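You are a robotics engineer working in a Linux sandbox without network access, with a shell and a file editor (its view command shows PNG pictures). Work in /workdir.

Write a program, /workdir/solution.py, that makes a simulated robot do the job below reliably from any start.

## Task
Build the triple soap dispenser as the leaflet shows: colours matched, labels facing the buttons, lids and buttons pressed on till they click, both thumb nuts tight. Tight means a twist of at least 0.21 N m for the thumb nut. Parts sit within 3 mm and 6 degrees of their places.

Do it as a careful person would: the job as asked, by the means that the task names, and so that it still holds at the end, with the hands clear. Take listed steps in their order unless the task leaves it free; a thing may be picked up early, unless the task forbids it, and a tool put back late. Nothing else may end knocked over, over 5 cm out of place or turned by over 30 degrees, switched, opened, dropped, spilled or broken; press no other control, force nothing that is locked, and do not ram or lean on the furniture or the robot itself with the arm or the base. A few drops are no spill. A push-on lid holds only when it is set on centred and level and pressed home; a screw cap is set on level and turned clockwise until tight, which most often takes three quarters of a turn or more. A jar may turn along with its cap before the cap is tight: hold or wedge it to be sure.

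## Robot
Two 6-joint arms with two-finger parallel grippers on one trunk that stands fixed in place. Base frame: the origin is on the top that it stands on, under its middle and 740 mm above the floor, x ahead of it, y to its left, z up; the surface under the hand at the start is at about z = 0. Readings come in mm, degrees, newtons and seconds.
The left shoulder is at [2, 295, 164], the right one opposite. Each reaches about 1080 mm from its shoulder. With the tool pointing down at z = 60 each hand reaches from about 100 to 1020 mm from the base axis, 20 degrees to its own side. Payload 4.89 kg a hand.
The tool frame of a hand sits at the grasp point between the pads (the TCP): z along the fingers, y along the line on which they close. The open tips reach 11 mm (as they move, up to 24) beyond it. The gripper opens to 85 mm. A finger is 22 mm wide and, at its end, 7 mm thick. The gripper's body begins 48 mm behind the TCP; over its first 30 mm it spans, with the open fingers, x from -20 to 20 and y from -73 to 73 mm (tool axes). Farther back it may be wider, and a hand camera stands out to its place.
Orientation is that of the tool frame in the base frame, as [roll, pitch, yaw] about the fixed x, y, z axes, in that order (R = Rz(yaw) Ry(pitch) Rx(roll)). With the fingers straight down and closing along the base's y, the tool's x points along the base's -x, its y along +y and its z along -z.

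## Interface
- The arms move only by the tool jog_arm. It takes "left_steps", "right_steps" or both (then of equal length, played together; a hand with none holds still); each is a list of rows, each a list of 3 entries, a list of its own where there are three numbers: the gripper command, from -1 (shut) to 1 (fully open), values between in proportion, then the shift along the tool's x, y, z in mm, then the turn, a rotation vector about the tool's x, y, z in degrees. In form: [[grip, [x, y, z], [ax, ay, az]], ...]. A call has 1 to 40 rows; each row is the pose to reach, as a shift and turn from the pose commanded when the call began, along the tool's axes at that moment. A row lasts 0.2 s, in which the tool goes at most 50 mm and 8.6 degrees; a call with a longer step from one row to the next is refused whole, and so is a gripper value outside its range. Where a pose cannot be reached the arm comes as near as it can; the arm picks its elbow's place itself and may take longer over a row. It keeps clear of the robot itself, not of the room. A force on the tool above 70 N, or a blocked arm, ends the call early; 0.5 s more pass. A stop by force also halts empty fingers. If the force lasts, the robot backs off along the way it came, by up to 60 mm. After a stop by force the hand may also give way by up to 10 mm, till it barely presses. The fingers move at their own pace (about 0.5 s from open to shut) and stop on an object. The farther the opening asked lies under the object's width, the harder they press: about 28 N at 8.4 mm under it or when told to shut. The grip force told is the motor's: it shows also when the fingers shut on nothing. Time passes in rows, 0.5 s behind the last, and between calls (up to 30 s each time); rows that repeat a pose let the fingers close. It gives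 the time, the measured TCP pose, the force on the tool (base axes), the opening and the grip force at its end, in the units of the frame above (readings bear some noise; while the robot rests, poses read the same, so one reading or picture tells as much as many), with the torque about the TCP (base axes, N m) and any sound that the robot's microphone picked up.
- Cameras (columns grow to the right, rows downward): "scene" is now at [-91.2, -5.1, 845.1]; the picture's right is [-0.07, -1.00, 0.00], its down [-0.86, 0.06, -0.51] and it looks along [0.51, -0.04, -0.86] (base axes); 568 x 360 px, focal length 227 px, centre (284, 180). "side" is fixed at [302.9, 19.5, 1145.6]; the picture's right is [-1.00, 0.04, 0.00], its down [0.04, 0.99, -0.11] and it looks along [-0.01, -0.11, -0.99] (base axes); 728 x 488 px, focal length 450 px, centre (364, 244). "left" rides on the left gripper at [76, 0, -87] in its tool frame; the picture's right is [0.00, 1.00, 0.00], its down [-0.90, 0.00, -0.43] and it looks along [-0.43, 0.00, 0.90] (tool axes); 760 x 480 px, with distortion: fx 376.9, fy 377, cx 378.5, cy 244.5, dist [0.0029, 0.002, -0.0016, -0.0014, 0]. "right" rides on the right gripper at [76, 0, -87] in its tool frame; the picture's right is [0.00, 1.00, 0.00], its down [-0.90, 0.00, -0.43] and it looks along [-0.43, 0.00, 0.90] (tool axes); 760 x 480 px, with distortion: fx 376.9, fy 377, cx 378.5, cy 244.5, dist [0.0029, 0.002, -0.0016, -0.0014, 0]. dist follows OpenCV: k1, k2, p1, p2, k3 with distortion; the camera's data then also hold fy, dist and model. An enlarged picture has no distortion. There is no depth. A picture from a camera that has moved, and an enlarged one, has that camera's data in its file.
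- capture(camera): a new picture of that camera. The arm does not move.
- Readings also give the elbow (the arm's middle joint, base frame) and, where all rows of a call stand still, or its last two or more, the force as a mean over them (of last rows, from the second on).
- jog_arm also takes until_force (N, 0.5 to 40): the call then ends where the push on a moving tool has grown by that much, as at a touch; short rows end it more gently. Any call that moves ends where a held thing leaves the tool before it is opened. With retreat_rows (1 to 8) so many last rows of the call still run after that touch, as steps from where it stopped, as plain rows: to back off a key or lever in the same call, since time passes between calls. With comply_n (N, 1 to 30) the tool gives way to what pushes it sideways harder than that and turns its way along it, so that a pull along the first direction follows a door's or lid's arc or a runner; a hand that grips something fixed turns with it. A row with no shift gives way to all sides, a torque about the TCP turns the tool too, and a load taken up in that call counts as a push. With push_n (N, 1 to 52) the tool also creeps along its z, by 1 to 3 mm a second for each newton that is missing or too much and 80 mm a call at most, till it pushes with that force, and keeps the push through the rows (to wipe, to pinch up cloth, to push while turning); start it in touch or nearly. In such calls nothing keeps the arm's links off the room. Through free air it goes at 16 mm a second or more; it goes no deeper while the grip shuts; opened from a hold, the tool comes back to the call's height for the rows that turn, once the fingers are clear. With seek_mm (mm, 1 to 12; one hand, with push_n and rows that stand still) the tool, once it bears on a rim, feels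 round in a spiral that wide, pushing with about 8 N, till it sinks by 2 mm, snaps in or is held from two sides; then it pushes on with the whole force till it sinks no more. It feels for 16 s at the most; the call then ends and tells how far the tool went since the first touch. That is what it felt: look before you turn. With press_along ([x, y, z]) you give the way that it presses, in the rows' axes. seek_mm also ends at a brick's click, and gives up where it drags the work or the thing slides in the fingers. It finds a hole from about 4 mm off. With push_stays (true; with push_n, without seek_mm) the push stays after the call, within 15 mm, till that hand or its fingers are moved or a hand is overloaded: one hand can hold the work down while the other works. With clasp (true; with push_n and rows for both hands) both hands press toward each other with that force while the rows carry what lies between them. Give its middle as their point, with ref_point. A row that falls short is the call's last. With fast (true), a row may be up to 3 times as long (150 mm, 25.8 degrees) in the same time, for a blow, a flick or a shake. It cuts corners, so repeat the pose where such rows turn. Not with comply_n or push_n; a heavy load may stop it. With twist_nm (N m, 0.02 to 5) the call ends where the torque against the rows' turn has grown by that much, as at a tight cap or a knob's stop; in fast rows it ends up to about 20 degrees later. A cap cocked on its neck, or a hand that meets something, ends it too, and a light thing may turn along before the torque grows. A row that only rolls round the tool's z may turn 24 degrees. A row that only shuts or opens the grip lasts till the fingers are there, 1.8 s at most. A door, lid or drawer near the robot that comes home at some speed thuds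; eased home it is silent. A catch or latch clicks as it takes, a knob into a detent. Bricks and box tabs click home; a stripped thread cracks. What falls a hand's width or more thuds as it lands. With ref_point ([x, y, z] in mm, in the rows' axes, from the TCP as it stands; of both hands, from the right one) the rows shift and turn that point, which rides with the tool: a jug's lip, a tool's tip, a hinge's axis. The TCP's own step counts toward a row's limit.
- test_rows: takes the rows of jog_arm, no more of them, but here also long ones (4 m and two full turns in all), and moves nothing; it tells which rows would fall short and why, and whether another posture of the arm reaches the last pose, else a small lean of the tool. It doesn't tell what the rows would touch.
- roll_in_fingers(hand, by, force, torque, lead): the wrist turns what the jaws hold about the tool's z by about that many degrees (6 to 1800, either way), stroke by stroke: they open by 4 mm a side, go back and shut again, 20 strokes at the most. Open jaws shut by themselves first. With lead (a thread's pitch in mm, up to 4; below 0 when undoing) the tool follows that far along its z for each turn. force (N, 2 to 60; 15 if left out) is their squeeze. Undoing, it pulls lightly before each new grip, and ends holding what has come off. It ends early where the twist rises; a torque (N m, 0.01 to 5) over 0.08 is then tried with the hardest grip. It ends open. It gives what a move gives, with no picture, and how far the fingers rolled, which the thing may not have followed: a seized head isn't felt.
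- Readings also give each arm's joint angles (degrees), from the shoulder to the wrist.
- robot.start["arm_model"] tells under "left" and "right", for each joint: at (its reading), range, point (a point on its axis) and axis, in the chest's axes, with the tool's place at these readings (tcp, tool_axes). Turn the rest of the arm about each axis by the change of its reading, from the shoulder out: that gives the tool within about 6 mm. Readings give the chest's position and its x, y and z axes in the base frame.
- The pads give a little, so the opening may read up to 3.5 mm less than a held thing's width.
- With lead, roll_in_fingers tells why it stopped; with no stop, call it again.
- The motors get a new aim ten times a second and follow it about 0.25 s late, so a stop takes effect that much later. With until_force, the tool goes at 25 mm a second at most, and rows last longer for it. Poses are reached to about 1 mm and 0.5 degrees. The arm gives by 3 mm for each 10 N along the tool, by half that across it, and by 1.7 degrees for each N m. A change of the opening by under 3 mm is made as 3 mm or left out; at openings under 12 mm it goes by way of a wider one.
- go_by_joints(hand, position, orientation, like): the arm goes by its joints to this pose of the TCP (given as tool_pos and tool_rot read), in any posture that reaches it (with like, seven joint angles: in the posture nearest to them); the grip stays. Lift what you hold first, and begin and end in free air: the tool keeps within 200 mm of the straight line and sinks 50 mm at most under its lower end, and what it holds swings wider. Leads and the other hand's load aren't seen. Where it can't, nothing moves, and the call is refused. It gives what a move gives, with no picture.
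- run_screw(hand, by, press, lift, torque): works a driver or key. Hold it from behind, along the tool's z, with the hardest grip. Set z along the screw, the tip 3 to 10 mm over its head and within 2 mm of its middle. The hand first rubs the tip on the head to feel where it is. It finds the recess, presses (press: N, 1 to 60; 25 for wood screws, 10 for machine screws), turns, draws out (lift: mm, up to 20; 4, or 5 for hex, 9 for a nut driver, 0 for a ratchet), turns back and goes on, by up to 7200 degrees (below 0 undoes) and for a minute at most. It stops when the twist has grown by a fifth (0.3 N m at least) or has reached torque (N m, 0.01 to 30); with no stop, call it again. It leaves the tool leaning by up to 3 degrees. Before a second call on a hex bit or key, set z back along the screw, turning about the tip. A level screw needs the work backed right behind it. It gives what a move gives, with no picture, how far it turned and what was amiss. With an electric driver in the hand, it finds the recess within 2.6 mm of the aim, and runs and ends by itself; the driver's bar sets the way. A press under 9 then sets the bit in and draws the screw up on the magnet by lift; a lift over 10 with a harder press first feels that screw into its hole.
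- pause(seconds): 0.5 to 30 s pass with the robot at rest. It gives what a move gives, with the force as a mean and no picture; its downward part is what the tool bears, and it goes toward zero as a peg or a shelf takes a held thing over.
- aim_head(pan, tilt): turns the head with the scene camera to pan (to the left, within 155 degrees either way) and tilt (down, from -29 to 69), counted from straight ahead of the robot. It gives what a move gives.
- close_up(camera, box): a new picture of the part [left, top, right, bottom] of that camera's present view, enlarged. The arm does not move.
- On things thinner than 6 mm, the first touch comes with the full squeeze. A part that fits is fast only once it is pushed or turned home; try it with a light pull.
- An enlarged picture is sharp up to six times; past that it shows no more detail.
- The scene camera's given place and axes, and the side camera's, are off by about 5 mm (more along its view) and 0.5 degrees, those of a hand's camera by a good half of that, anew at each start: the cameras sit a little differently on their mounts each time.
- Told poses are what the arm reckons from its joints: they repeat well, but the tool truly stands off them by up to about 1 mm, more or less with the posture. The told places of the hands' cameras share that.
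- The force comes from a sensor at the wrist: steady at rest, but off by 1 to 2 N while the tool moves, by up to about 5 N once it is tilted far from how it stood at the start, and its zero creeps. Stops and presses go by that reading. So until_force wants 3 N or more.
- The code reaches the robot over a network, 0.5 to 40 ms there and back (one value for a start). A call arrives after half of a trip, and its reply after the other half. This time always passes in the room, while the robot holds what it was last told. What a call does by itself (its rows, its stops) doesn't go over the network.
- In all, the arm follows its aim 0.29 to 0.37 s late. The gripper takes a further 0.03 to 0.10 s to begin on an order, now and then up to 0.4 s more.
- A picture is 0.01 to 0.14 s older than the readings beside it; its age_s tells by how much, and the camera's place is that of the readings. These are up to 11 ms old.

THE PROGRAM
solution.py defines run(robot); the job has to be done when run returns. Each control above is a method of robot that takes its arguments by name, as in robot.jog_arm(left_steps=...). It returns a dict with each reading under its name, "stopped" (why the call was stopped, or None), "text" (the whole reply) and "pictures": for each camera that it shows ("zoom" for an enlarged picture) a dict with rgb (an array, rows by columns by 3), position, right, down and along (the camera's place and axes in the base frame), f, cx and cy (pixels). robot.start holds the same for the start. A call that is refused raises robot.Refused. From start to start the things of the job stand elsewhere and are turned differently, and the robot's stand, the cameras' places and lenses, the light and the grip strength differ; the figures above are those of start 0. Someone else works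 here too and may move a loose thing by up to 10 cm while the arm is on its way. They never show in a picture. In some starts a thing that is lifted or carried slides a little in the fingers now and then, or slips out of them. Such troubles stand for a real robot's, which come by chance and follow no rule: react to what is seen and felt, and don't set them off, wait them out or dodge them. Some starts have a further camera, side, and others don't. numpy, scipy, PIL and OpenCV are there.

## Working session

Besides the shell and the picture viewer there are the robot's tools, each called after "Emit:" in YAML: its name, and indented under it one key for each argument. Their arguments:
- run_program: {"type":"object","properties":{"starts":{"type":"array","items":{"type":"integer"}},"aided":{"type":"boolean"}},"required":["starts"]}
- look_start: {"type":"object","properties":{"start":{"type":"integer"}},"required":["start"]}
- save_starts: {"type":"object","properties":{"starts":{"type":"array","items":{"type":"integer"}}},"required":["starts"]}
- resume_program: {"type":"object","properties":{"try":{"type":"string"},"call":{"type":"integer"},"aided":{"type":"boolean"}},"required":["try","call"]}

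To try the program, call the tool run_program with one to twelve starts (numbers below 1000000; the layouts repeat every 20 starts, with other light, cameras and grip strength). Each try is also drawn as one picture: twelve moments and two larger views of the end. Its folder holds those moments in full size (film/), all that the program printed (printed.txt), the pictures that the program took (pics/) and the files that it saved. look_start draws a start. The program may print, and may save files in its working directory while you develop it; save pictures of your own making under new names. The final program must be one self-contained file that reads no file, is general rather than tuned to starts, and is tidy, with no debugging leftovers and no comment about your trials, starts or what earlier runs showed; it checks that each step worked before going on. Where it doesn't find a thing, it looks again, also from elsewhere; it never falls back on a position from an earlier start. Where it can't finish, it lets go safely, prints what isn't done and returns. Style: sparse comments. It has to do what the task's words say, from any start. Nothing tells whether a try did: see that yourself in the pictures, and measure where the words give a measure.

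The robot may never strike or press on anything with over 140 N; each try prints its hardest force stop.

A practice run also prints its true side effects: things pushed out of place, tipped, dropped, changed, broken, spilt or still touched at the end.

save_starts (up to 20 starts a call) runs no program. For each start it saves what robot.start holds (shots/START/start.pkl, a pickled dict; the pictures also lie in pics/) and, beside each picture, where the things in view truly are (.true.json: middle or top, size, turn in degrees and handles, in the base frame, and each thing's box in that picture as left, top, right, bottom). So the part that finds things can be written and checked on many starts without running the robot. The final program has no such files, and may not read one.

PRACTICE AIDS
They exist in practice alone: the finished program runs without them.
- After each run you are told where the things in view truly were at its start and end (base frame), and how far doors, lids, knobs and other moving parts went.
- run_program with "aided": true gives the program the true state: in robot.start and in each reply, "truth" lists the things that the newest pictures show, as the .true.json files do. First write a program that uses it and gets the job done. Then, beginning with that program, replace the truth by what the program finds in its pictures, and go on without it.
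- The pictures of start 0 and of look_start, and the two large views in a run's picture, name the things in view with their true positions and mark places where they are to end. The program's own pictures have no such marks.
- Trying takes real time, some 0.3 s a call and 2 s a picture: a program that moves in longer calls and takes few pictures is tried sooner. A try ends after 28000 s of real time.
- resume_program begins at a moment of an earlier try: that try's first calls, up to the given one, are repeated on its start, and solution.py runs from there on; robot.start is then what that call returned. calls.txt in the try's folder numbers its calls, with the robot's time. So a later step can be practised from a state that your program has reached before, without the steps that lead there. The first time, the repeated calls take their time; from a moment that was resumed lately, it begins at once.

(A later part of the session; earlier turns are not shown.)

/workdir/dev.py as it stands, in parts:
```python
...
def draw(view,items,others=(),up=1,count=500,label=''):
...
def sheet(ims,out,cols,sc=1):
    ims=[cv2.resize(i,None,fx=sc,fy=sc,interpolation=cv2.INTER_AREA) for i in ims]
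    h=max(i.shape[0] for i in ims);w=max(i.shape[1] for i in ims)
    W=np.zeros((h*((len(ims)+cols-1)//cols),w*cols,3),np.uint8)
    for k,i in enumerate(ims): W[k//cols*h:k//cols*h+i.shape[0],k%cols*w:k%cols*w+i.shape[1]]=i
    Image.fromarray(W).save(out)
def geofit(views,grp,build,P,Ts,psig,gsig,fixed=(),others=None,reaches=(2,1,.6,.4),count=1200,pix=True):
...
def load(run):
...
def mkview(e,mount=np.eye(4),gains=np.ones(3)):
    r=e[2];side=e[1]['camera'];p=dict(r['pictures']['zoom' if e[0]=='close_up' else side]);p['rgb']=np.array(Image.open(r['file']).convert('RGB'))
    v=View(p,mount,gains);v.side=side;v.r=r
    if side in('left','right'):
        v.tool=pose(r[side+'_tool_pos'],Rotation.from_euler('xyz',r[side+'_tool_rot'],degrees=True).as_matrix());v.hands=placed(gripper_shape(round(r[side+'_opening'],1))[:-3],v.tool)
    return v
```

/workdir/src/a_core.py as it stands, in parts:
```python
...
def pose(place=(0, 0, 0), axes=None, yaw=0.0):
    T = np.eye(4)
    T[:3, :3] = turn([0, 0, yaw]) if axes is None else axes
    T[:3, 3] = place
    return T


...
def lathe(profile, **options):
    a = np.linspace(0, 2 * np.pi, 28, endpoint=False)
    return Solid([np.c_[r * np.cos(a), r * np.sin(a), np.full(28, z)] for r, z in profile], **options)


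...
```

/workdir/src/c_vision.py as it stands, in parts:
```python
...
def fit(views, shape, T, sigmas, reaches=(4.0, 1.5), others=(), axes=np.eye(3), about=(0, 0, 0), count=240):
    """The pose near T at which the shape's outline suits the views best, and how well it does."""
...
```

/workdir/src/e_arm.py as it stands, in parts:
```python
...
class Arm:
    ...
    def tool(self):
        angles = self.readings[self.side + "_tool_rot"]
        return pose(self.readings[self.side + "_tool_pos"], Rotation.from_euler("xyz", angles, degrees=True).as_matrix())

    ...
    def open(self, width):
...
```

```bash
cd /workdir && cat src/f_job.py
```

```text
# ---------------------------------------------------------------- the job

# width, tips: where the fingers take it; entry: how deep it slides into its seat; push: how hard; period: its symmetry
Kind = namedtuple("Kind", "width tips grip_yaws grip_shifts entry push period")
ANY_YAW = range(0, 360, 15)
KINDS = {
    "nozzle": Kind(24.0, 32.5, ANY_YAW, (0,), 28, 8, 15),
    "valve": Kind(12.6, 20.5, ANY_YAW, (0,), 17, 22, 15),
    "tank": Kind(52.0, 47.0, (0, 90, 180, 270), (0,), 14, 8, 360),
    "lid": Kind(18.0, 13.5, range(0, 360, 45), (0,), 6, 9, 90),
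    "button": Kind(40.0, 9.0, (90, 270), (-3.5, 3.5), 16, 9, 180),
    "bar": Kind(26.0, -4.0, (0, 180), (35,), 26, 8, 180),
    "nut": Kind(30.0, 2.5, ANY_YAW, (0,), 18, 4, 15),
}
STEPS = ([("nozzle", None, [x, 0, DECK - 28]) for x in (-PITCH, 0, PITCH)]
         + [("valve", None, [x, 0, DECK - 2]) for x in (-PITCH, 0, PITCH)]
         + [(kind, colour, [(k - 1) * PITCH, y, z])
            for kind, y, z in (("tank", 0, DECK), ("lid", 0, DECK + 66), ("button", -TAB, DECK))
            for k, colour in enumerate(COLOURS)]
         + [("bar", None, [0, 0, SHOULDER])]
         + [("nut", None, [x, 0, SHOULDER + 8]) for x in (-POST, POST)])
LEANS = (0, 15, -15, 25, -25, 35, -35)


class Part:
    def __init__(self, kind, colour, T):
        self.kind, self.colour, self.T = kind, colour, T
        self.shape, self.spec = part_shape(kind, colour), KINDS[kind]
        self.cloud = np.concatenate([surface_points(solid) for solid, _ in self.shape])
        self.corners = corners_of(self.shape)
        self.labelled = kind != "tank"

    def grasps(self, lean):
        """Tool poses in the part's frame from which it can be fitted."""
        tips = self.spec.tips + 6.1 * abs(np.sin(np.radians(lean))) + 4.75 * (1 - np.cos(np.radians(lean)))
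        return [pointing_down([0, 0, tips], yaw, lean) @ pose([shift, 0, -tip_reach(self.spec.width)])
                for yaw in self.spec.grip_yaws for shift in self.spec.grip_shifts]


class Job:
    def __init__(self, robot):
        readings = dict(robot.start)
        self.arms = [Arm(robot, side, readings) for side in ("left", "right")]
        self.frame = None
        self.trays, self.holders = [], []
        self.loose = []
        self.fitted = []  # their poses are relative to the frame

    # ------------------------------------------------------------ what is where

    def assembly(self, without=None):
        return FRAME + [(solid.moved(part.T), material) for part in self.fitted if part is not without
                        for solid, material in part.shape]

    def bodies(self, without=None, frame=True):
        found = placed(self.assembly(without), self.frame) if frame and self.frame is not None else []
        for part in self.loose:
            found += placed(part.shape, part.T) if part is not without else []
        for arm in self.arms:
            found += placed(arm.holding.shape, arm.tool @ arm.held) if arm.holding not in (None, without) else []
        return found

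    def obstacles(self, without=None):
        clouds = [apply(part.T, part.cloud) for part in self.loose if part is not without]
        clouds += [surface_points(HOLDER) + place for place in self.holders]
        if self.frame is not None:
            clouds += [apply(self.frame, surface_points(solid)) for solid, _ in FRAME]
            clouds += [apply(self.frame @ part.T, part.cloud) for part in self.fitted if part is not without]
        return clouds

    def tray_depth(self, points):
        """How far the points lie inside a tray's edge."""
        return np.max([(half - abs(apply(inv(T), points)[..., :2])).min(-1) for T, half in self.trays], 0)

    def floor(self, place):
        return TRAY if len(self.trays) < 2 or self.tray_depth(place) > 0 else 0.0

    def rests(self, kind, place):
        z = self.floor(place) + (9 if kind == "bar" else 0)
        yaws = {"tank": range(0, 90, 10), "lid": range(0, 90, 10), "button": range(0, 180, 10), "bar": range(0, 180, 2)}
        return [pose([0, 0, z], yaw=a) for a in yaws.get(kind, [0])]

    def missing(self, kind, colour):
        have = self.loose + self.fitted + [arm.holding for arm in self.arms if arm.holding]
        return (sum(step[:2] == (kind, colour) for step in STEPS)
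                - sum((part.kind, part.colour) == (kind, colour) for part in have))

    def measure(self, part, view, reach=4.0):
        """Corrects a loose part's pose; gives how well the view bears it out."""
        sigmas = [reach, reach, 0.2, 0, 0, 4 * (part.spec.period > 15)]
        T, rating = fit([view], part.shape, part.T, sigmas, (reach, 2, 0.8), self.bodies(part), count=500)
        note('seen', part.kind, part.colour, rating, T[:3, 3], yaw_of(T), 'moved', (T - part.T)[:3, 3])  #D
        part.T = T
        return rating

    def take_stock(self, arm, view):
        """Forgets the parts that have left their places, and notes the missing ones that the view shows."""
        for part in list(self.loose):
            others = self.bodies(part)
            rating, seen = agreement([view], part.shape, part.T, others, slack=2.0)
            if rating < 0.25 and seen > 0.4 and view.scale(part.T[:3, 3]) > 0.7:
                note('gone', part.kind, part.colour, rating, seen)  #D
                self.loose.remove(part)
        for level in (-0.045, -0.07, -0.055):
            for T, half in find_trays(view, level):
                self.trays = [(T, half)] + [tray for tray in self.trays if norm((T - tray[0])[:3, 3]) > 200]
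        known = self.bodies()
        found = [(rating, Part(kind, colour, T))
                 for kind, colour in dict.fromkeys(step[:2] for step in STEPS) if self.missing(kind, colour)
                 for rating, T in find_parts(view, part_shape(kind, colour), functools.partial(self.rests, kind), known)]
        for rating, part in sorted(found, key=lambda f: -f[0]):
            free = all(norm((part.T - other.T)[:2, 3]) > 22 for other in self.loose)
            note('found', part.kind, part.colour, rating, part.T[:3, 3], free)  #D
            if free and self.missing(part.kind, part.colour) and rating > (0.3 if part.colour else 0.42):
                if rating > 0.7 or self.measure(part, arm.look(apply(part.T, part.corners), 12)) > 0.5:
                    self.loose.append(part)
                    if part.kind == "nozzle":
                        self.holders.append(part.T[:3, 3])

    def track_frame(self, view, close=False):
        shape, others = self.assembly(), self.bodies(frame=False)
        rating = 0.0
        if self.frame is not None:
            level = raised(self.frame, -self.frame[2, 3])
            sigmas, reaches = ([1.5, 1.5, 0.4, 0, 0, 0.1], (2, 0.8)) if close else ([3, 3, 0.4, 0, 0, 1], (4, 1.5))
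            T, rating = fit([view], shape, level, sigmas, reaches, others, about=apply(inv(level), view.tool[:3, 3]),
                            count=2400)
            note('frame', close, rating, T[:3, 3], yaw_of(T), 'moved', (T - self.frame)[:3, 3])  #D
        if rating < 0.45:
            T = None if close else find_frame(view, shape, others)
            if T is None:
                return False
        self.frame = T
        return True

    def track_held(self, arm, view):
        part = arm.holding
        sigmas = [2, 0.5, 0.15, 0, 0.5, 2 if part.kind == "lid" else 0.2]
        T, rating = fit([view], part.shape, view.tool @ arm.held, sigmas, (3, 1.5, 0.7), self.bodies(part),
                        view.tool[:3, :3], apply(inv(arm.held), [0, 0, 15]), count=600)
        held = inv(view.tool) @ T
        note('held', rating, held[:3, 3], 'moved', (held - arm.held)[:3, 3], turn_of(held @ inv(arm.held)))  #D
        arm.held = held

    # ------------------------------------------------------------ getting about

    def lookout(self, arm):
        return pointing_down([440, arm.sign * 310, 420], 0, 22)

    def travel(self, arm, target):
        """Parks the other arm, then goes up, across and down to the target."""
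        other = self.arms[arm is self.arms[0]]
        if norm((other.aim - self.lookout(other))[:3, 3]) > 20:
            other.go(*self.stations(other, other.aim, self.lookout(other)))
        arm.go(*self.stations(arm, arm.aim, target))

    def stations(self, arm, start, target):
        load = np.r_[[[0, 0, 30]], apply(arm.held, arm.holding.corners) if arm.holding else np.zeros((0, 3))]
        hang = max(-(load @ T[2, :3]).min() for T in (start, target))
        far = norm((target - start)[:2, 3]) > 12 or norm(turn_of(inv(start) @ target)) > 8
        level = max(start[2, 3], target[2, 3], STUD_TOP + 20 + hang if far else 0)
        return [raised(T, level - T[2, 3]) for T in (start, target) if level > T[2, 3] + 1] + [target]

    def pose_cost(self, arm, T, opening, clouds, watch=None):
        """How awkward it is to come straight down to that pose; infinite where it can't be done."""
        room = min(arm.room(raised(T, z)) for z in (0, 60, 130))
        if room < 8 or abs(apply(T, [0, 0, -arm.wrist_length])[1]) > max(500, abs(T[1, 3]) + 1):
            return np.inf
        cost = abs(arm.roll(T)) / 30 + max(0, 30 - room) / 3
        for cloud in clouds:
            if norm(cloud[:, :2] - T[:2, 3]).min() < 190:
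                gap = min(clearance(raised(T, z), opening, cloud) for z in (0, 20, 50))
                if gap < 1.5:
                    return np.inf
                cost += max(0, 13 - gap) ** 2 / 5
                if watch is not None:
                    ray = (raised(T, 25) @ arm.camera)[:3, 3] - watch
                    along = (cloud - watch) @ unit(ray)
                    beside = norm(np.cross(cloud - watch, unit(ray)))
                    cost += 6 * ((along > 20) & (along < norm(ray)) & (beside < 6)).any()
        return cost

    def seats(self, part, place):
        return [pose(place, yaw=a) for a in range(0, 360, part.spec.period)]

    def seat_cost(self, arm, part, seat, grasp, clouds):
        mouth = apply(self.frame @ seat, [0, 0, part.spec.entry])
        return self.pose_cost(arm, self.frame @ seat @ grasp, part.spec.width + 8, clouds, mouth)

    def can_descend(self, arm, T):
        return arm.reaches(self.stations(arm, arm.aim, raised(T, 130)) + [raised(T, 60), T])

    def plan(self, arm, part, place):
        """The best grasp by which the arm can take the part and fit it, leaning no more than it must."""
        clouds = self.obstacles(part)
        for lean in LEANS:
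            options, memo = [], {}
            for grasp in part.grasps(lean):
                cost = self.pose_cost(arm, part.T @ grasp, part.spec.width + 14, clouds)
                if cost < np.inf:
                    keys = {tuple(np.round(seat @ grasp, 2).ravel() + 0.0): seat for seat in self.seats(part, place)}
                    memo.update({key: self.seat_cost(arm, part, seat, grasp, clouds)
                                 for key, seat in keys.items() if key not in memo})
                    options.append((cost + min(memo[key] for key in keys), grasp))
            for cost, grasp in sorted(options, key=lambda o: o[0])[:4]:
                note('plan', lean, cost, arm.roll(part.T @ grasp), arm.room(part.T @ grasp))  #D
                if cost < np.inf and self.can_descend(arm, part.T @ grasp):
                    return grasp
        raise Trouble("it lies where the hand cannot take it")

    # ------------------------------------------------------------ steps

    def survey(self):
        for arm in self.arms:
            arm.go(raised(arm.aim, max(0, 340 - arm.aim[2, 3])), self.lookout(arm))
        for arm in reversed(self.arms):
            self.travel(arm, pointing_down([420, 0, 330], 0, 22))
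            views = [arm.look()]
            self.travel(arm, self.lookout(arm))
            views.append(arm.look())
            fingers = gripper_shape(round(arm.opening, 1))[:-3]
            for view in views:
                view.T, view.hands = arm.camera, []
            T, rating = fit(views, fingers, np.eye(4), [3, 3, 3, 0.05, 0.02, 0.1], (8, 4, 2, 1),
                            about=arm.camera[:3, 3], count=500)
            arm.mount = inv(arm.camera) @ inv(T) @ arm.camera
            arm.gains = colour_gains(views[1])
            note('mount', arm.side, rating, arm.mount[:3, 3], turn_of(arm.mount), arm.gains, arm.opening)  #D
            LOG.append(('cal', (arm.side, arm.mount, arm.gains, arm.camera), None))  #D
            for view in views:
                view.T, view.hands, view.maps = view.told @ arm.mount, placed(fingers, view.tool), {}
                view.rgb *= np.float32(arm.gains)
            self.track_frame(views[0])
            self.take_stock(arm, views[1])

    def search(self, kind, colour):
        """A loose part of that sort; looks about from several places if none is known."""
        places = [(440, 310, 420, 0), (420, 0, 330, 0), (400, 180, 260, 0), (400, 400, 260, 0), (400, 120, 300, 60)]
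        for (x, y, z, yaw), arm in itertools.product(places, self.arms if kind in ("nozzle", "valve", "tank") else self.arms[::-1]):
            parts = [part for part in self.loose if (part.kind, part.colour) == (kind, colour)]
            if parts:
                return parts[0]
            self.travel(arm, pointing_down([x, arm.sign * y, z], -arm.sign * yaw, 22))
            self.take_stock(arm, arm.look())
        raise Trouble("it is nowhere to be seen")

    def read_label(self, arm, part):
        views = []
        for yaw in (0, -90 * arm.sign, 60 * arm.sign):
            self.travel(arm, pointing_down(apply(part.T, [0, 0, 220]), yaw) @ pose([35, 0, 0]))
            views.append(arm.look(apply(part.T, part.corners), 15))
            self.confirm(part, views[-1])
            angle = label_turn(views, part.colour, part.T, self.bodies(part))
            note('label', angle)  #D
            if angle is not None:
                part.T, part.labelled = part.T @ pose(yaw=angle), True
                return
        raise Trouble("its label does not show")

    def confirm(self, part, view):
        if self.measure(part, view) < 0.45:
            self.loose.remove(part)
            raise Trouble("it is not where it was")

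    def pick(self, arm, part, place):
        if not part.labelled:
            self.read_label(arm, part)
        grasp = self.plan(arm, part, place)
        arm.grip = (part.spec.width + 14) / 42.5 - 1
        self.travel(arm, raised(part.T @ grasp, 245 - (part.T @ grasp)[2, 3]))
        self.take_stock(arm, arm.look())
        if part not in self.loose or self.pose_cost(arm, part.T @ grasp, arm.opening, self.obstacles(part)) == np.inf:
            raise Trouble("things have been moved")
        arm.go(raised(part.T @ grasp, 60))
        self.confirm(part, arm.look(apply(part.T, part.corners), 12))
        over = part.corners[:, 2].max() - part.spec.tips + 8
        arm.line(arm.toward(raised(part.T @ grasp, over)), 15)
        if arm.sink((arm.tool - part.T @ grasp)[2, 3], 4, 6):
            raise Trouble("the fingers met something")
        arm.open(0)
        note('grip', arm.opening, (arm.tool - part.T @ grasp)[:3, 3])  #D
        if abs(arm.opening - part.spec.width) > 2.5:
            raise Trouble("the grip missed")
        arm.holding, arm.held = part, inv(arm.tool) @ part.T
        arm.held[1, 3] = 0
        self.loose.remove(part)
        arm.go(raised(arm.aim, 60), step=15)
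        self.track_held(arm, arm.look(apply(arm.tool @ arm.held, part.corners)))

    def lower(self, arm, level, push, zero):
        """Feels the held part down until the tool is at that level; gives the height that is left."""
        def left():
            return arm.tool[2, 3] - level

        arm.sink(left() + 3)
        note('touch', left(), arm.force - zero)  #D
        lowest, idle, centre = left(), 0, arm.aim
        nudges = [radius * way for radius in (1.5, 3.0) for way in COMPASS[::4]]
        while left() > 1.3 and idle < 4 + len(nudges) and arm.opening > arm.holding.spec.width - 4:
            if idle < 4:
                arm.bear_down(push, zero)
                centre = arm.aim
            else:
                arm.play([pose([*nudges[idle - 4], 0]) @ centre])
            idle += 1
            if left() < lowest - 0.7:
                lowest, idle = left(), 0
            note('more', left(), arm.force - zero, idle)  #D
        return left()

    def let_go(self, arm, zero):
        part = arm.holding
        if norm(arm.force - zero) > 4:
            arm.bear_down(1.5, zero)
        arm.open(part.spec.width + 8)
        arm.holding = None
        arm.go(raised(arm.aim, 45), step=15)

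    def set_down(self, arm):
        """Stands the held part on a free spot of a tray where the hand reaches it well."""
        part, clouds = arm.holding, self.obstacles()
        spots = np.array([(x, arm.sign * y, TRAY) for x in range(250, 520, 15) for y in range(130, 480, 15)])
        space = np.minimum(cKDTree(np.concatenate(clouds)[:, :2]).query(spots[:, :2])[0], self.tray_depth(spots) + 10)
        merit = np.minimum(space, 80) + np.minimum(norm((spots - arm.base)[:, :2]), 300)
        for spot in spots[np.argsort(-merit)[:4]]:
            T = min((pose(spot, yaw=a) @ inv(arm.held) for a in ANY_YAW),
                    key=lambda T: self.pose_cost(arm, T, part.spec.width + 8, clouds))
            if self.can_descend(arm, T):
                break
        self.travel(arm, raised(T, 15))
        zero = arm.force
        arm.sink(20, 1.5, 4)
        part.T = arm.tool @ arm.held
        part.T = pose([*part.T[:2, 3], TRAY], yaw=yaw_of(part.T))
        self.loose.insert(0, part)
        self.let_go(arm, zero)

    def insert(self, arm, part, place):
        clouds, entry = self.obstacles(), part.spec.entry
        seat = min(self.seats(part, place), key=lambda s: self.seat_cost(arm, part, s, inv(arm.held), clouds))

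        def goal(height):
            return raised(self.frame @ seat @ inv(arm.held), height)

        self.travel(arm, goal(max(STUD_TOP + 20 - place[2], 60)))
        view = arm.look()
        self.track_held(arm, view)
        if not self.track_frame(view):
            raise Trouble("the frame is not in sight")
        arm.go(goal(entry + 14), step=20)
        view = arm.look(np.r_[apply(arm.tool @ arm.held, part.corners), apply(self.frame @ seat, part.corners)], 15)
        self.track_held(arm, view)
        self.track_frame(view, True)
        arm.line(arm.toward(goal(entry + 9)), 5)
        arm.line(arm.toward(goal(entry + 4)), 5)
        zero, arm.heard = arm.force, ""
        note('hover', (inv(self.frame @ seat) @ arm.tool @ arm.held)[:3, 3], zero)  #D
        if part.kind == "nut":
            arm.sink(entry + 8, 1.5, 4)
            note('touch', (arm.tool - goal(0))[:3, 3])  #D
            for by in (360, 720, 1800, 1800, 1800):
                reply = arm.call("roll_in_fingers", hand=arm.side, by=by, torque=0.3, lead=1.5)
                arm.aim = arm.tool
                note('roll', (arm.tool - goal(0))[:3, 3], reply['text'])  #D
                if reply['stopped']:
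                    break
        else:
            left = self.lower(arm, goal(0)[2, 3], part.spec.push, zero)
            note('down', left, (inv(self.frame @ seat) @ arm.tool @ arm.held)[:3, 3])  #D
        part.T = seat
        self.fitted.append(part)
        self.let_go(arm, zero)
        if part.kind in ("lid", "button", "valve"):
            self.press(arm, part)

    def press(self, arm, part):
        """Presses a fitted part home with the shut finger tips."""
        height, clouds = part.corners[:, 2].max() + tip_reach(0), self.obstacles(part)
        poses = [self.frame @ part.T @ pointing_down([0, 0, height], yaw) @ pose([shift, 0, 0])
                 for yaw in part.spec.grip_yaws for shift in part.spec.grip_shifts]
        T = min(poses, key=lambda T: self.pose_cost(arm, T, 0, clouds) + norm(turn_of(inv(arm.aim) @ T)))
        arm.grip = -1.0
        self.travel(arm, raised(T, part.spec.entry + 8))
        arm.line(arm.toward(raised(T, part.spec.entry + 3)), 5)
        zero = arm.force
        arm.sink(part.spec.entry + 8, 3)
        note('top', (arm.tool - T)[:3, 3], arm.opening)  #D
        for _ in range(20):
            felt = arm.bear_down(58, zero)
            note('press', (arm.tool - T)[:3, 3], arm.force - zero, arm.heard)  #D
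            home = (arm.tool - T)[2, 3] < 1.2 and felt > 12 if part.kind == "valve" else "snap" in arm.heard
            if home or felt > 55:
                break
        arm.go(raised(T, 30), step=15)

    def build(self):
        if self.frame is None:
            self.survey()
        for kind, colour, place in STEPS[len(self.fitted):]:
            for attempt in range(4):
                note('=====', kind, colour, place)  #D
                try:
                    part = self.search(kind, colour)
                    arm = self.arms[int(part.T[1, 3] < self.frame[1, 3])]
                    self.pick(arm, part, place)
                    if kind == "nut" and tilt_of(arm.held) < 175:
                        self.set_down(arm)
                        self.pick(arm, part, place)
                    self.insert(arm, part, place)
                    break
                except Trouble as trouble:
                    print(kind, colour, trouble)
                    note('TROUBLE', trouble)  #D
                    if any(arm.holding for arm in self.arms):
                        arm.look()
                        arm.holding = None
                        self.travel(arm, self.lookout(arm))
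                        arm.look()
                        return
            else:
                return


def run(robot):
    Job(robot).build()
```

```bash
cd /workdir && cat src/z_debug.py x1.py state.py notes.py brief.py dev.py
```

```text
# ---- development only
import pickle as _pk, time as _tm, traceback as _tb, base64 as _b64
LOG = []
_J = []
def _pack(x):
    if isinstance(x, Part): return ('#part', {k: _pack(v) for k, v in x.__dict__.items() if k not in ('shape', 'spec', 'cloud', 'corners')})
    if isinstance(x, View): return ('#view', {k: v for k, v in x.__dict__.items() if k not in ('rgb', 'maps', 'hands')})
    if isinstance(x, Arm): return ('#arm', {k: _pack(v) for k, v in x.__dict__.items() if k not in ('robot', 'readings')})
    if isinstance(x, list): return [_pack(v) for v in x]
    return copy.deepcopy(x)
def _unpack(x, robot, readings):
    if isinstance(x, list): return [_unpack(v, robot, readings) for v in x]
    if isinstance(x, tuple) and len(x) == 2 and isinstance(x[0], str) and x[0][:1] == '#':
        d = {k: _unpack(v, robot, readings) for k, v in x[1].items()}
        o = Part(d['kind'], d['colour'], d['T']) if x[0] == '#part' else object.__new__(View if x[0] == '#view' else Arm)
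        o.__dict__.update(d)
        if x[0] == '#arm': o.robot, o.readings = robot, readings
        return o
    return copy.deepcopy(x)
def _snap():
    if _J: LOG.append(('state', {k: _pack(v) for k, v in _J[0].__dict__.items()}, None))
def _restore(state, robot, readings):
    job = object.__new__(Job); job.__dict__.update({k: _unpack(v, robot, readings) for k, v in state.items()}); return job
def note(*a):
    s = ' '.join(np.array2string(x, precision=2, suppress_small=True) if isinstance(x, np.ndarray) else f'{x:.2f}' if isinstance(x, float) else str(x) for x in a)
    LOG.append(('note', s, None))
    if a[0] == '=====': _snap()
class _Rec:
    def __init__(s, r): s.r = r; s.start = r.start; s.Refused = r.Refused; s.n = 0; s.keep('start', {}, r.start)
    def keep(s, name, k, rep):
        LOG.append((name, k, {a: (b if a != 'pictures' else {c: {x: y for x, y in p.items() if x != 'rgb'} for c, p in b.items()}) for a, b in rep.items()}))
    def __getattr__(s, name):
        def f(**k):
            if name in ('capture', 'close_up'): _snap()
            try: rep = getattr(s.r, name)(**k)
            except s.Refused as e:
                LOG.append(('refused', str(e), None)); raise
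            s.keep(name, k, rep); return rep
        return f
STATE = None
def _main(job): job.build()
def run(robot):
    t = _tm.time(); robot = _Rec(robot)
    try:
        _J.append(Job(robot) if STATE is None else _restore(_pk.loads(_b64.b64decode(STATE)), robot, dict(robot.start)))
        _main(_J[0])
    except Exception as e: note("CRASH", _tb.format_exc()); print("CRASH", repr(e))
    finally:
        _pk.dump(LOG, open('log.pkl', 'wb')); print('real', round(_tm.time() - t), 'cpu', round(_tm.process_time()))
def _main(job):
    arm = job.arms[1]; arm.aim = arm.tool; zero = np.array([-0.2, 0.2, 0.3])
    def say(*a):
        fr = [t for t in arm.readings['truth'] if 'frame' in t['name']]
        note(*a, arm.tool[:3, 3], round(arm.roll(arm.tool)), arm.force - zero, arm.torque[2], arm.opening, arm.heard, (arm.readings['stopped'] or '')[28:70], fr and (fr[0]['centre'][:2], fr[0]['yaw']))
    def spin(by, step=23.5, **k):
        n = int(np.ceil(abs(by) / step)); A = arm.aim
        return arm.play([A @ pose(yaw=by * i / n) for i in range(1, n + 1)], **k)
    job.lower(arm, 189 + 26.3, 5, zero)
    arm.open(40); say('open')
    centre = np.array([*arm.tool[:2, 3], 181 + 23.8])
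    axis = -UP
    def at(roll, dz=0): return pose(centre + [0, 0, dz], arm.unrolled(centre, axis) @ turn([0, 0, roll]))
    arm.line(at(arm.roll(arm.aim)), 5)
    tight = False
    for stroke in range(14):
        spin(-165 - arm.roll(arm.aim)); arm.line(at(-165), 5)
        if stroke % 4 == 0: arm.look(apply(pose([407, 4, 183]), arm.holding.corners), 15)
        arm.open(0); arm.line(at(-165, -2), 5)
        felt = []
        for i in range(2):
            tight = spin(165, twist_nm=0.12); felt.append(arm.force - zero)
            if tight: break
        say('turn', stroke)
        if tight: break
        centre[:2] += 0.15 * np.mean(felt, 0)[:2]
        arm.open(38)
    arm.open(38); spin(-100 - arm.roll(arm.aim)); arm.line(at(-100), 5); arm.open(0); arm.line(at(-100, -2), 5); say('again')
    for i in range(22):
        spin(4); say('fine')
    arm.open(38); arm.look(apply(pose([407, 4, 183]), arm.holding.corners), 15)
# state.py RUN CALL : prints the STATE line for resuming after that call (last snapshot at or before it)
import pickle,sys,glob,base64
L=pickle.load(open(glob.glob('/workdir/runs/'+sys.argv[1])[0]+'/log.pkl','rb'));n=-1
for e in L:
    n+=e[2] is not None
    if n>int(sys.argv[2]): break
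    if e[0]=='state': s=e[1]
print('STATE =',repr(base64.b64encode(pickle.dumps(s))))
import pickle,sys,glob,re
for run in sorted(glob.glob('/workdir/runs/'+sys.argv[1])):
    L=pickle.load(open(run+'/log.pkl','rb'));n=-1;t=0;p=-1;print('#',run.split('/')[-1])
    for e in L:
        if e[2] is not None: n+=1;t=e[2].get('clock',t);p+=e[0] in('capture','close_up')
        if e[0] in('note','refused') and (len(sys.argv)<3 or re.search(sys.argv[2],e[1])):
            print(f'c{n} p{p} t{t:.0f}',' | '.join(l for l in re.sub(' +',' ',e[1]).split('\n') if not re.match('chest|head|.*joint|.*elbow',l)))
import pickle,sys,glob,re
# last line of each run of equal tags
for run in sorted(glob.glob('/workdir/runs/'+sys.argv[1])):
    L=pickle.load(open(run+'/log.pkl','rb'));print('#',run[-12:]);n=-1;out=[]
    for e in L:
        n+=e[2] is not None
        if e[0]=='note' and re.search(sys.argv[2],e[1]):
            t=re.sub(r'\[ ','[',re.sub(' +',' ',e[1]));t=re.sub(r'(\.\d)\d',r'\1',t);tag=t.split()[0]
            if out and out[-1][0]==tag: out[-1]=(tag,t,n)
            else: out.append((tag,t,n))
    print(''.join((f'\nc{n} '+t[6:].split('[')[0] if tag=='=====' else ' | '+t) for tag,t,n in out))
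import glob,pickle,json,sys,time
import numpy as np
np.set_printoptions(precision=2,suppress=True,linewidth=170)
for f in sorted(glob.glob('/workdir/src/[a-y]_*.py')): exec(compile(open(f).read(),f,'exec'))
from PIL import Image,ImageDraw
def draw(view,items,others=(),up=1,count=500,label=''):
    im=cv2.resize(np.uint8(np.clip(view.rgb,0,255)),None,fx=up,fy=up,interpolation=cv2.INTER_CUBIC)
    for shape,T in items:
        o=Outline(view,shape,T,others,count)
        if len(o.points)<1: continue
        w=o.search(4).match(np.zeros(len(o.points)),1.2)[1]
        for p,k in zip(o.pixels,w): cv2.circle(im,tuple(int(round(a)) for a in ((p+.5)*up-.5)*16),12,(0,255,255) if k>.4 else (255,0,255),-1,cv2.LINE_AA,4)
    im=np.ascontiguousarray(im[::-1,::-1]);cv2.putText(im,label,(4,18),0,.6,(255,255,0),2)
    return im
def sheet(ims,out,cols,sc=1):
    ims=[cv2.resize(i,None,fx=sc,fy=sc,interpolation=cv2.INTER_AREA) for i in ims]
    h=max(i.shape[0] for i in ims);w=max(i.shape[1] for i in ims)
    W=np.zeros((h*((len(ims)+cols-1)//cols),w*cols,3),np.uint8)
    for k,i in enumerate(ims): W[k//cols*h:k//cols*h+i.shape[0],k%cols*w:k%cols*w+i.shape[1]]=i
    Image.fromarray(W).save(out)
def geofit(views,grp,build,P,Ts,psig,gsig,fixed=(),others=None,reaches=(2,1,.6,.4),count=1200,pix=True):
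    keys=[k for k in P if k not in fixed];P=dict(P);Ts=list(Ts);ng=len(Ts);po=0
    for reach in reaches:
        S=build(P);D=[build({**P,k:P[k]+.01}) for k in keys];O=[];J=[]
        for i,(v,g) in enumerate(zip(views,grp)):
            o=Outline(v,S,Ts[g],others[i] if others else (),count);o.search(max(2.5,reach*v.scale(apply(Ts[g],o.points.mean(0)))))
            dP=np.zeros((len(keys),len(o.points),3))
            for k in set(o.piece):
                s=S[k][0];rows=np.flatnonzero(o.piece==k);a,b=s.points[s.edges[:,0]],s.points[s.edges[:,1]];q=o.points[rows][:,None]
                t=np.clip(((q-a)*(b-a)).sum(2)/np.maximum(((b-a)**2).sum(1),1e-9),0,1);e=norm(a+t[...,None]*(b-a)-q).argmin(1);t=t[np.arange(len(e)),e][:,None]
                for j,Dj in enumerate(D):
                    dv=(Dj[k][0].points-s.points)/.01;dP[j,rows]=dv[s.edges[e,0]]*(1-t)+dv[s.edges[e,1]]*t
            O.append(o);J.append(dP)
        def shifts(x):
            return [((o.view.project(apply(nudged(Ts[g],x[6*g:6*g+6]),o.points+np.tensordot(x[6*ng:-1],dP,1)))+x[-1]-o.pixels)*o.normals).sum(1) for o,g,dP in zip(O,grp,J)]
        x=align(O,shifts,list(psig)*ng+[gsig]*len(keys)+[1*pix],reach*3)
        Ts=[nudged(T,x[6*g:6*g+6]) for g,T in enumerate(Ts)]
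        for k,dx in zip(keys,x[6*ng:]): P[k]+=dx
        for v in views: v.centre+=x[-1]
        po+=x[-1]
    print({k:round(float(v),2) for k,v in P.items()},'pix',round(po,2))
    return P,Ts
def load(run):
    import os
    run=glob.glob(f'/workdir/runs/{run}')[0]
    L=pickle.load(open(run+'/log.pkl','rb'))
    files=sorted(glob.glob(run+'/pics/*.png'),key=lambda f:int(os.path.basename(f).split('_')[0]));files=[f for f in files if not os.path.basename(f).startswith('000_')]
    acc={}
    for e in L:
        if e[2] is not None: acc.update(e[2]);e[2].update(acc)
    P=[e for e in L if e[0] in('capture','close_up')];files=files[len(files)-len(P):]
    for e,f in zip(P,files): e[2]['file']=f
    return L,P
def mkview(e,mount=np.eye(4),gains=np.ones(3)):
    r=e[2];side=e[1]['camera'];p=dict(r['pictures']['zoom' if e[0]=='close_up' else side]);p['rgb']=np.array(Image.open(r['file']).convert('RGB'))
    v=View(p,mount,gains);v.side=side;v.r=r
    if side in('left','right'):
        v.tool=pose(r[side+'_tool_pos'],Rotation.from_euler('xyz',r[side+'_tool_rot'],degrees=True).as_matrix());v.hands=placed(gripper_shape(round(r[side+'_opening'],1))[:-3],v.tool)
    return v
```

View /workdir/start0/pics/000_side.png

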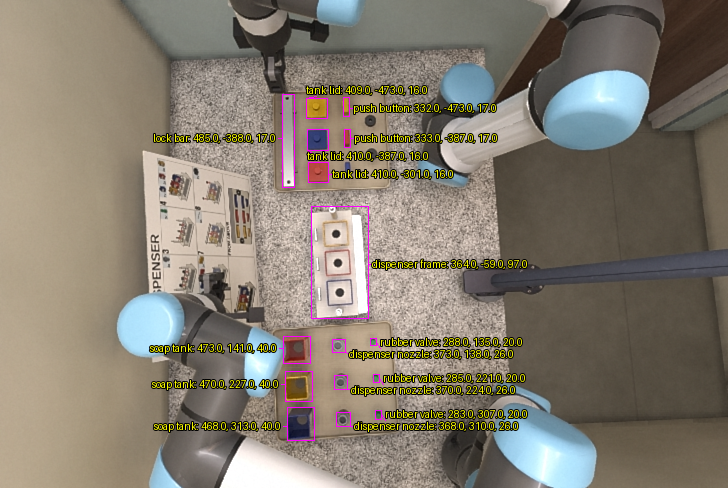

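```bash
cd /workdir && ls runs shots | head -80 && nproc && free -g && python3 - <<'E'
import pickle
d=pickle.load(open('shots/0/start.pkl','rb'))
print(d['arm_model'])
E
```

```text
runs:
002_start0
003_start0
004_start10
005_start10
005_start11
005_start15
005_start2
005_start3
005_start8
006_start3
007_start2
007_start3
007_start8
008_start13
008_start16
008_start19
009_start13
010_start13
010_start33
010_start53
011_start13
012_start10
012_start13
012_start15
013_start10
014_start10

shots:
0
1
10
11
12
13
14
15
16
17
18
19
2
3
4
5
6
7
8
9
2
               total        used        free      shared  buff/cache   available
Mem:               3           0           3           0           0           3
Swap:              0           0           0
{'left': {'at': [24.63, 16.22, 0.0, 74.85, 91.06, 89.97, 24.63], 'range': [[-170.0, 170.0], [-95.0, 112.0], [0.0, 0.0], [2.0, 164.0], [-66.0, 273.0], [-170.0, 170.0], [-175.0, 175.0]], 'point': [[60.0, 420.0, 0.0], [2.5, 294.6, 0.0], [2.5, 294.6, 0.0], [165.0, 364.2, 408.1], [521.2, 200.8, 400.9], [468.3, 85.4, 400.9], [559.2, 43.7, 300.9]], 'axis': [[0.0, 0.0, -1.0], [0.4167, 0.909, 0.0], [0.0, 0.0, 0.0], [0.4167, 0.909, 0.0], [-0.4167, -0.909, 0.0], [0.909, -0.4167, 0.0], [0.0002, 0.0005, 1.0]], 'slides': [False, False, False, False, False, False, False], 'tcp': [559.2, 43.6, 158.8], 'tool_axes': [[-1.0, 0.0, 0.0002], [0.0, 1.0, -0.0005], [-0.0002, -0.0005, -1.0]]}, 'right': {'at': [-18.52, -18.51, 0.0, 102.46, 83.9, 89.9, -18.53], 'range': [[-170.0, 170.0], [-95.0, 112.0], [0.0, 0.0], [2.0, 164.0], [-66.0, 273.0], [-170.0, 170.0], [-175.0, 175.0]], 'point': [[60.0, -420.0, 0.0], [103.8, -289.1, 0.0], [103.8, -289.1, 0.0], [-65.7, -370.5, 403.1], [303.9, -494.3, 444.4], [344.3, -373.9, 444.4], [439.0, -405.5, 344.3]], 'axis':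 [[0.0, 0.0, 1.0], [0.3176, 0.9482, 0.0], [0.0, 0.0, 0.0], [0.3176, 0.9482, 0.0], [-0.3176, -0.9482, 0.0], [-0.9482, 0.3176, 0.0009], [-0.0003, 0.0019, -1.0]], 'slides': [False, False, False, False, False, False, False], 'tcp': [439.0, -405.2, 202.2], 'tool_axes': [[-1.0, -0.0002, 0.0003], [-0.0002, 1.0, 0.0019], [-0.0003, 0.0019, -1.0]]}}
```

```bash
cd /workdir && ls runs/014_start10 runs/014_start10/pics runs/014_start10/film; ls runs/012_start10/pics | tail -20; cat mont.py; python3 notes.py 014_start10 | head -30
```

```text
runs/014_start10:
calls.txt
film
film.png
log.pkl
pics
printed.txt
solution.py

runs/014_start10/film:
00_756s.png
01_756s.png
02_798s.png
03_798s.png
04_798s.png
05_841s.png
06_841s.png
07_885s.png
08_885s.png
09_885s.png
10_889s.png
11_889s.png

runs/014_start10/pics:
635_zoom.json
635_zoom.png
674_zoom.json
674_zoom.png
728_zoom.json
728_zoom.png
609_right.json
609_right.png
612_zoom.json
612_zoom.png
624_right.json
624_right.png
627_zoom.json
627_zoom.png
633_zoom.json
633_zoom.png
642_right.json
642_right.png
645_zoom.json
645_zoom.png
652_zoom.json
652_zoom.png
655_right.json
655_right.png
658_zoom.json
658_zoom.png
import sys
from PIL import Image
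# usage: mont.py out cols rot scale files...
out,cols,rot,sc=sys.argv[1],int(sys.argv[2]),int(sys.argv[3]),float(sys.argv[4])
ims=[Image.open(f).convert('RGB').rotate(rot) for f in sys.argv[5:]]
ims=[i.resize((int(i.width*sc),int(i.height*sc)),Image.LANCZOS) for i in ims]
w=max(i.width for i in ims);h=max(i.height for i in ims)
W=Image.new('RGB',(w*cols,h*((len(ims)+cols-1)//cols)))
for k,i in enumerate(ims): W.paste(i,((k%cols)*w,(k//cols)*h))
W.save(out)
# 014_start10
c1 p-1 t760 touch 5.60 [-0.3 -0.4 0.7]
c2 p-1 t760 more 5.60 [-1.3 -1.1 5.1] 1
c3 p-1 t761 more 5.60 [-1. -1.1 5.3] 2
c4 p-1 t762 more 5.60 [-0.8 -1.1 5.2] 3
c5 p-1 t763 more 5.40 [0.3 0.4 2.6] 4
c6 p-1 t764 more 5.00 [0.3 1.1 2.4] 5
c7 p-1 t764 more 4.60 [ 2.5 -0.8 2.1] 0
c8 p-1 t765 more 4.10 [1.8 0.4 3.5] 1
c9 p-1 t766 more 4.00 [2.1 0.4 3. ] 2
c10 p-1 t767 more 1.80 [ 1.4 -0.2 -0.3] 0
c11 p-1 t768 more -0.40 [0.9 0.1 0.1] 0
c12 p-1 t769 open [409.8 4.5 214.9] 25 [0.6 0. 0. ] 0.00 40.00 ([297.0, -18.0], -169.0)
c22 p0 t782 turn 0 [413.3 4.4 203.5] 165 [9.9 3.1 1.4] 0.04 29.70 ([303.0, -25.0], -166.0)
c31 p0 t795 turn 1 [411.1 3.9 203.3] 165 [ 3.1 -1.1 2.3] 0.02 29.70 ([303.0, -23.0], -166.0)
c40 p0 t808 turn 2 [411.1 4.2 203.8] 165 [ 3.3 -1. 2.7] 0.03 29.70 ([303.0, -23.0], -166.0)
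c49 p0 t821 turn 3 [411. 3.9 203.3] 165 [ 0.6 -0.2 -0.2] 0.02 29.70 ([303.0, -23.0], -166.0)
c60 p1 t836 turn 4 [411.4 4.6 203.9] 165 [ 0.2 -0.2 2.9] 0.04 29.70 ([303.0, -23.0], -166.0)
c69 p1 t849 turn 5 [411.4 4.3 204. ] 165 [ 0. -0.7 2. ] 0.04 29.70 ([303.0, -23.0], -166.0)
c78 p1 t860 turn 6 [411. 4.3 204. ] 27 [0.1 0.1 0.6] -0.23 29.20 ): the torque grew by the amount asked; th ([303.0, -23.0], -166.0)
c83 p1 t866 again [411.9 3.9 204.5] -101 [-0.6 -1.2 3.9] -0.03 29.70 ([303.0, -23.0], -166.0)
c84 p1 t867 fine [412. 3.7 204.3] -97 [-0.3 -1.8 4.1] 0.11 29.20 ([303.0, -23.0], -166.0)
c85 p1 t868 fine [412. 3.7 204.2] -93 [-1.4 -4.7 4.2] 0.24 29.20 ([303.0, -23.0], -166.0)
c86 p1 t868 fine [411.9 3.7 204.1] -89 [-1.5 -4.9 2.7] 0.31 28.90 ([303.0, -23.0], -166.0)
c87 p1 t869 fine [411.7 3.9 204.1] -85 [-0.7 -3.4 1.3] 0.36 29.20 ([303.0, -23.0], -166.0)
c88 p1 t870 fine [411.9 3.8 204.2] -81 [-1.7 -3.8 4.1] 0.44 29.20 ([303.0, -23.0], -166.0)
c89 p1 t871 fine [411.9 3.9 204.1] -78 [-0.2 -0.9 1.8] 0.49 29.20 ([303.0, -23.0], -166.0)
c90 p1 t872 fine [411.8 4. 204. ] -74 [-0.4 -0.8 3.2] 0.53 29.70 ([303.0, -23.0], -166.0)
c91 p1 t873 fine [411.7 4.1 203.9] -69 [-0.4 -0.8 2.3] 0.40 29.70 ([303.0, -23.0], -166.0)
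c92 p1 t873 fine [411.7 4.2 203.7] -65 [0.6 0.1 2.2] 0.33 30.00 ([303.0, -23.0], -166.0)
```

```bash
cd /workdir && python3 notes.py 012_start10 | awk -F' ' '{c=substr($1,2); if (c>=523) print}' | cut -c1-200 | head -50; ls runs/012_start10/pics/*.png | tail -22; python3 mont.py /tmp/a.png 3 180 0.6 runs/014_start10/pics/*.png runs/012_start10/pics/612_zoom.png runs/012_start10/pics/627_zoom.png runs/012_start10/pics/633_zoom.png
```

```text
c8 p1 t14 mount right 0.67 [ 2.66 3.07 -0.55] [-0. 0.02 -0.13] [1.06 0.99 0.95] 85.30
c8 p1 t14 found lid yellow 0.97 [ 336.59 -395.93 3.84] True
c8 p1 t14 found button red 0.95 [ 259.86 -309.44 3.57] True
c8 p1 t14 found bar None 0.94 [ 412.15 -310.8 12.53] True
c8 p1 t14 found lid blue 0.93 [ 336.66 -310.1 3.86] True
c8 p1 t14 found nut None 0.86 [ 195.01 -354.6 4.29] True
c8 p1 t14 found nut None 0.82 [ 195.66 -263.77 4.34] True
c8 p1 t14 found button yellow 0.76 [ 259.33 -395.42 3.06] True
c8 p1 t14 found lid red 0.75 [ 337.36 -223.77 3.5 ] True
c8 p1 t14 found button blue 0.68 [ 260.4 -223.43 3.74] True
c9 p2 t14 seen button blue 0.55 [ 260.53 -223.58 3.64] 89.61 moved [ 0.13 -0.15 -0.1 ]
c9 p2 t14 found nut None 0.30 [ 717.35 -117.94 3.91] True
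c9 p2 t14 found tank blue 0.25 [ 347.84 -306.96 4. ] False
c54 p14 t81 held 0.74 [ 1.34 -0.34 56.54] moved [ 1.56 -0.34 -0.06] [-0. 4.13 -0.01]
c58 p15 t89 held 0.61 [ 1.33 -0.53 56.57] moved [-0.01 -0.19 0.03] [ 0. 0.14 -0. ]
c58 p15 t89 frame False 0.76 [296.99 -18.21 0.76] -169.21 moved [-0.78 0.02 0.31]
c61 p16 t93 held 0.67 [ 1.51 -0.25 56.64] moved [0.19 0.28 0.07] [-0. 0.37 -0.02]
c61 p16 t93 frame True 0.70 [297.05 -17.84 0.65] -169.13 moved [ 0.07 0.37 -0.1 ]
c63 p16 t95 hover [-0.2 -0.09 32.48] [0.2 0.3 0.3]
c64 p16 t100 touch 0.67 [-0.1 -0.7 -0.4]
c64 p16 t100 down 0.67 [ 0.26 -0.38 0.68]
c66 p16 t102 ===== nozzle None [70.0, 0, 50.0]
c66 p16 t102 plan 0 60.90 7.03 52.95
c67 p16 t102 plan 0 60.95 -7.97 53.17
c68 p16 t102 plan 0 61.35 22.03 55.26
c75 p18 t113 seen nozzle None 0.81 [276.63 253.87 4.67] -0.34 moved [1.11 0.8 0.6 ]
c78 p18 t117 grip 24.00 [0.07 0.03 0.2 ]
c81 p19 t120 held 0.83 [ 0.78 0.16 56.83] moved [ 0.73 0.16 -0. ] [ 0. 0.67 -0.02]
c84 p20 t126 held 0.76 [ 0.68 0.21 56.91] moved [-0.11 0.06 0.09] [-0. -0.08 -0. ]
c84 p20 t126 frame False 0.82 [297.08 -18.54 1.05] -169.16 moved [ 0.03 -0.71 0.4 ]
c87 p21 t130 held 0.83 [ 0.81 0.16 56.92] moved [ 0.13 -0.05 0.01] [0. 0.2 0. ]
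c87 p21 t130 frame True 0.75 [297.11 -18.65 0.62] -169.17 moved [ 0.03 -0.11 -0.43]
c89 p21 t132 hover [-0.13 0.43 31.85] [-0.5 -0.1 0.4]
c90 p21 t136 touch -0.25 [ 0.5 0.2 -0.1]
c90 p21 t136 down -0.25 [-0.13 0.33 -0.25]
c92 p21 t139 ===== valve None [-70.0, 0, 76.0]
c92 p21 t139 plan 15 19.32 23.95 33.96
c99 p23 t148 seen valve None 0.85 [192. 260.89 3.95] 0.49 moved [ 0.76 -0.06 0.18]
c523 p89 t704 ===== nut None [-112.0, 0, 177.0]
c523 p89 t704 plan 25 12.77 -39.60 24.72
c531 p91 t713 seen nut None 0.71 [ 198.07 -354.39 5.4 ] 0.37 moved [3.06 0.21 1.11]
c534 p91 t717 grip 28.90 [ 0.39 -0.64 0.19]
c537 p92 t720 held 0.83 [-1.51 0.02 27.19] moved [ 1.12 0.02 -1.61] [-0. -0.78 0.01]
c542 p92 t730 plan 0 8.55 4.29 67.08
c549 p94 t738 seen nut None 0.60 [ 327.25 -265.29 4.54] -44.92 moved [1.68 0.04 0.54]
c552 p94 t743 grip 28.90 [ 0.35 -0.51 -0.15]
c555 p95 t746 held 0.70 [-0.45 -0.19 25.03] moved [-0.84 -0.19 -1.02] [-0. -2.91 -0.04]
c558 p96 t752 held 0.77 [-0.11 0.03 24.58] moved [ 0.34 0.22 -0.45] [-0. -0.3 0.01]
c558 p96 t752 frame False 0.74 [296.47 -17.06 -0. ] -169.12 moved [0.01 0.37 0.28]
c561 p97 t754 held 0.82 [ 0.45 0.05 23.91] moved [ 0.57 0.02 -0.66] [-0. 0.31 0.02]
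runs/012_start10/pics/530_zoom.png
runs/012_start10/pics/552_right.png
runs/012_start10/pics/555_right.png
runs/012_start10/pics/561_right.png
runs/012_start10/pics/564_right.png
runs/012_start10/pics/567_right.png
runs/012_start10/pics/578_right.png
runs/012_start10/pics/581_zoom.png
runs/012_start10/pics/587_zoom.png
runs/012_start10/pics/596_right.png
runs/012_start10/pics/599_zoom.png
runs/012_start10/pics/606_zoom.png
runs/012_start10/pics/609_right.png
runs/012_start10/pics/612_zoom.png
runs/012_start10/pics/624_right.png
runs/012_start10/pics/627_zoom.png
runs/012_start10/pics/633_zoom.png
runs/012_start10/pics/642_right.png
runs/012_start10/pics/645_zoom.png
runs/012_start10/pics/652_zoom.png
runs/012_start10/pics/655_right.png
runs/012_start10/pics/658_zoom.png
```

View /tmp/a.png

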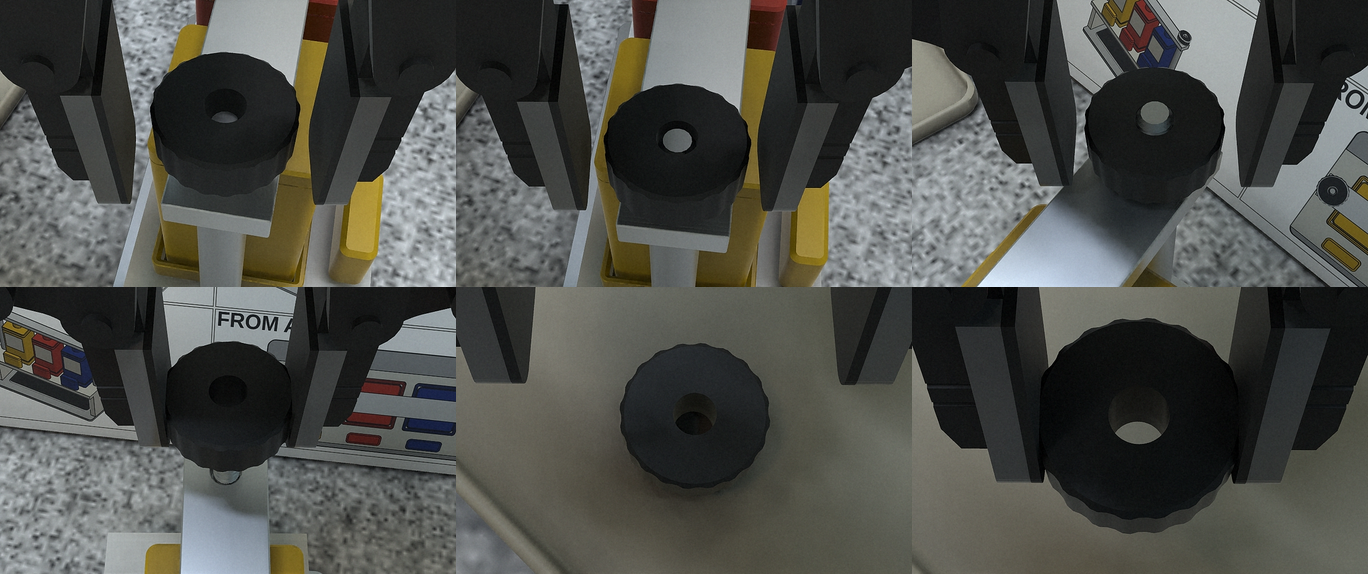

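```bash
cd /workdir && cat > g4.py <<'E'
from dev import *
L,P=load('012_start10')
cal={e[1][0]:e[1][1:] for e in L if e[0]=='cal'}
m,g,c=cal['right']
L2,P2=load('014_start10')
print([ (i,P[i][2]['file'][-14:]) for i in range(88,len(P))])
for e in L[:30]:
    if e[2] is not None and 'truth' in e[2]:
        for t in e[2]['truth']:
            if 'nut' in t['name']: print(t); break
def build(p):
    return [(lathe([(p['r'],16-p['h']),(p['r'],16)]),'black'),(lathe([(p['q'],16),(p['q'],16.05)]),'metal')]
ims=[]
for e,place in ((P2[0],(408,4,189)),(P2[1],(411,4,182)),(P2[2],(411,4,177))):
    v=mkview(e,m,g)
    p=dict(r=14.8,h=12,q=4.2)
    T,r=fit([v],build(p),pose(place),[4,4,4,0,0,0],(5,3,1.5,.7),count=600)
    p,Ts=geofit([v],[0],build,p,[T],[3,3,3,0,0,0],3,fixed=('r',),pix=False,reaches=(3,2,1,.6,.4))
    print(r,T[:3,3],Ts[0][:3,3],v.tool[:3,3])
    ims.append(draw(v,[(build(p),Ts[0])]))
sheet(ims,'/tmp/a.png',3,.6)
E
python3 g4.py
```

```text
[(88, '/564_right.png'), (89, '/567_right.png'), (90, '/578_right.png'), (91, 's/581_zoom.png'), (92, 's/587_zoom.png'), (93, '/596_right.png'), (94, 's/599_zoom.png'), (95, 's/606_zoom.png'), (96, '/609_right.png'), (97, 's/612_zoom.png'), (98, '/624_right.png'), (99, 's/627_zoom.png'), (100, 's/633_zoom.png'), (101, '/642_right.png'), (102, 's/645_zoom.png'), (103, 's/652_zoom.png'), (104, '/655_right.png'), (105, 's/658_zoom.png')]
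{'r': 14.8, 'h': 8.82, 'q': 3.67} pix 0.0
0.6708918193251826 [404.29   2.62 181.61] [408.55   4.15 186.05] [410.    4.3 204.6]
{'r': 14.8, 'h': 10.93, 'q': 3.77} pix 0.0
0.7444977228121272 [412.74   4.75 181.53] [413.02   4.85 181.81] [411.7   4.  204.7]
{'r': 14.8, 'h': 10.98, 'q': 4.17} pix 0.0
0.6904572168427012 [411.56   4.47 176.05] [411.54   4.48 176.03] [411.8   3.8 202.7]
```

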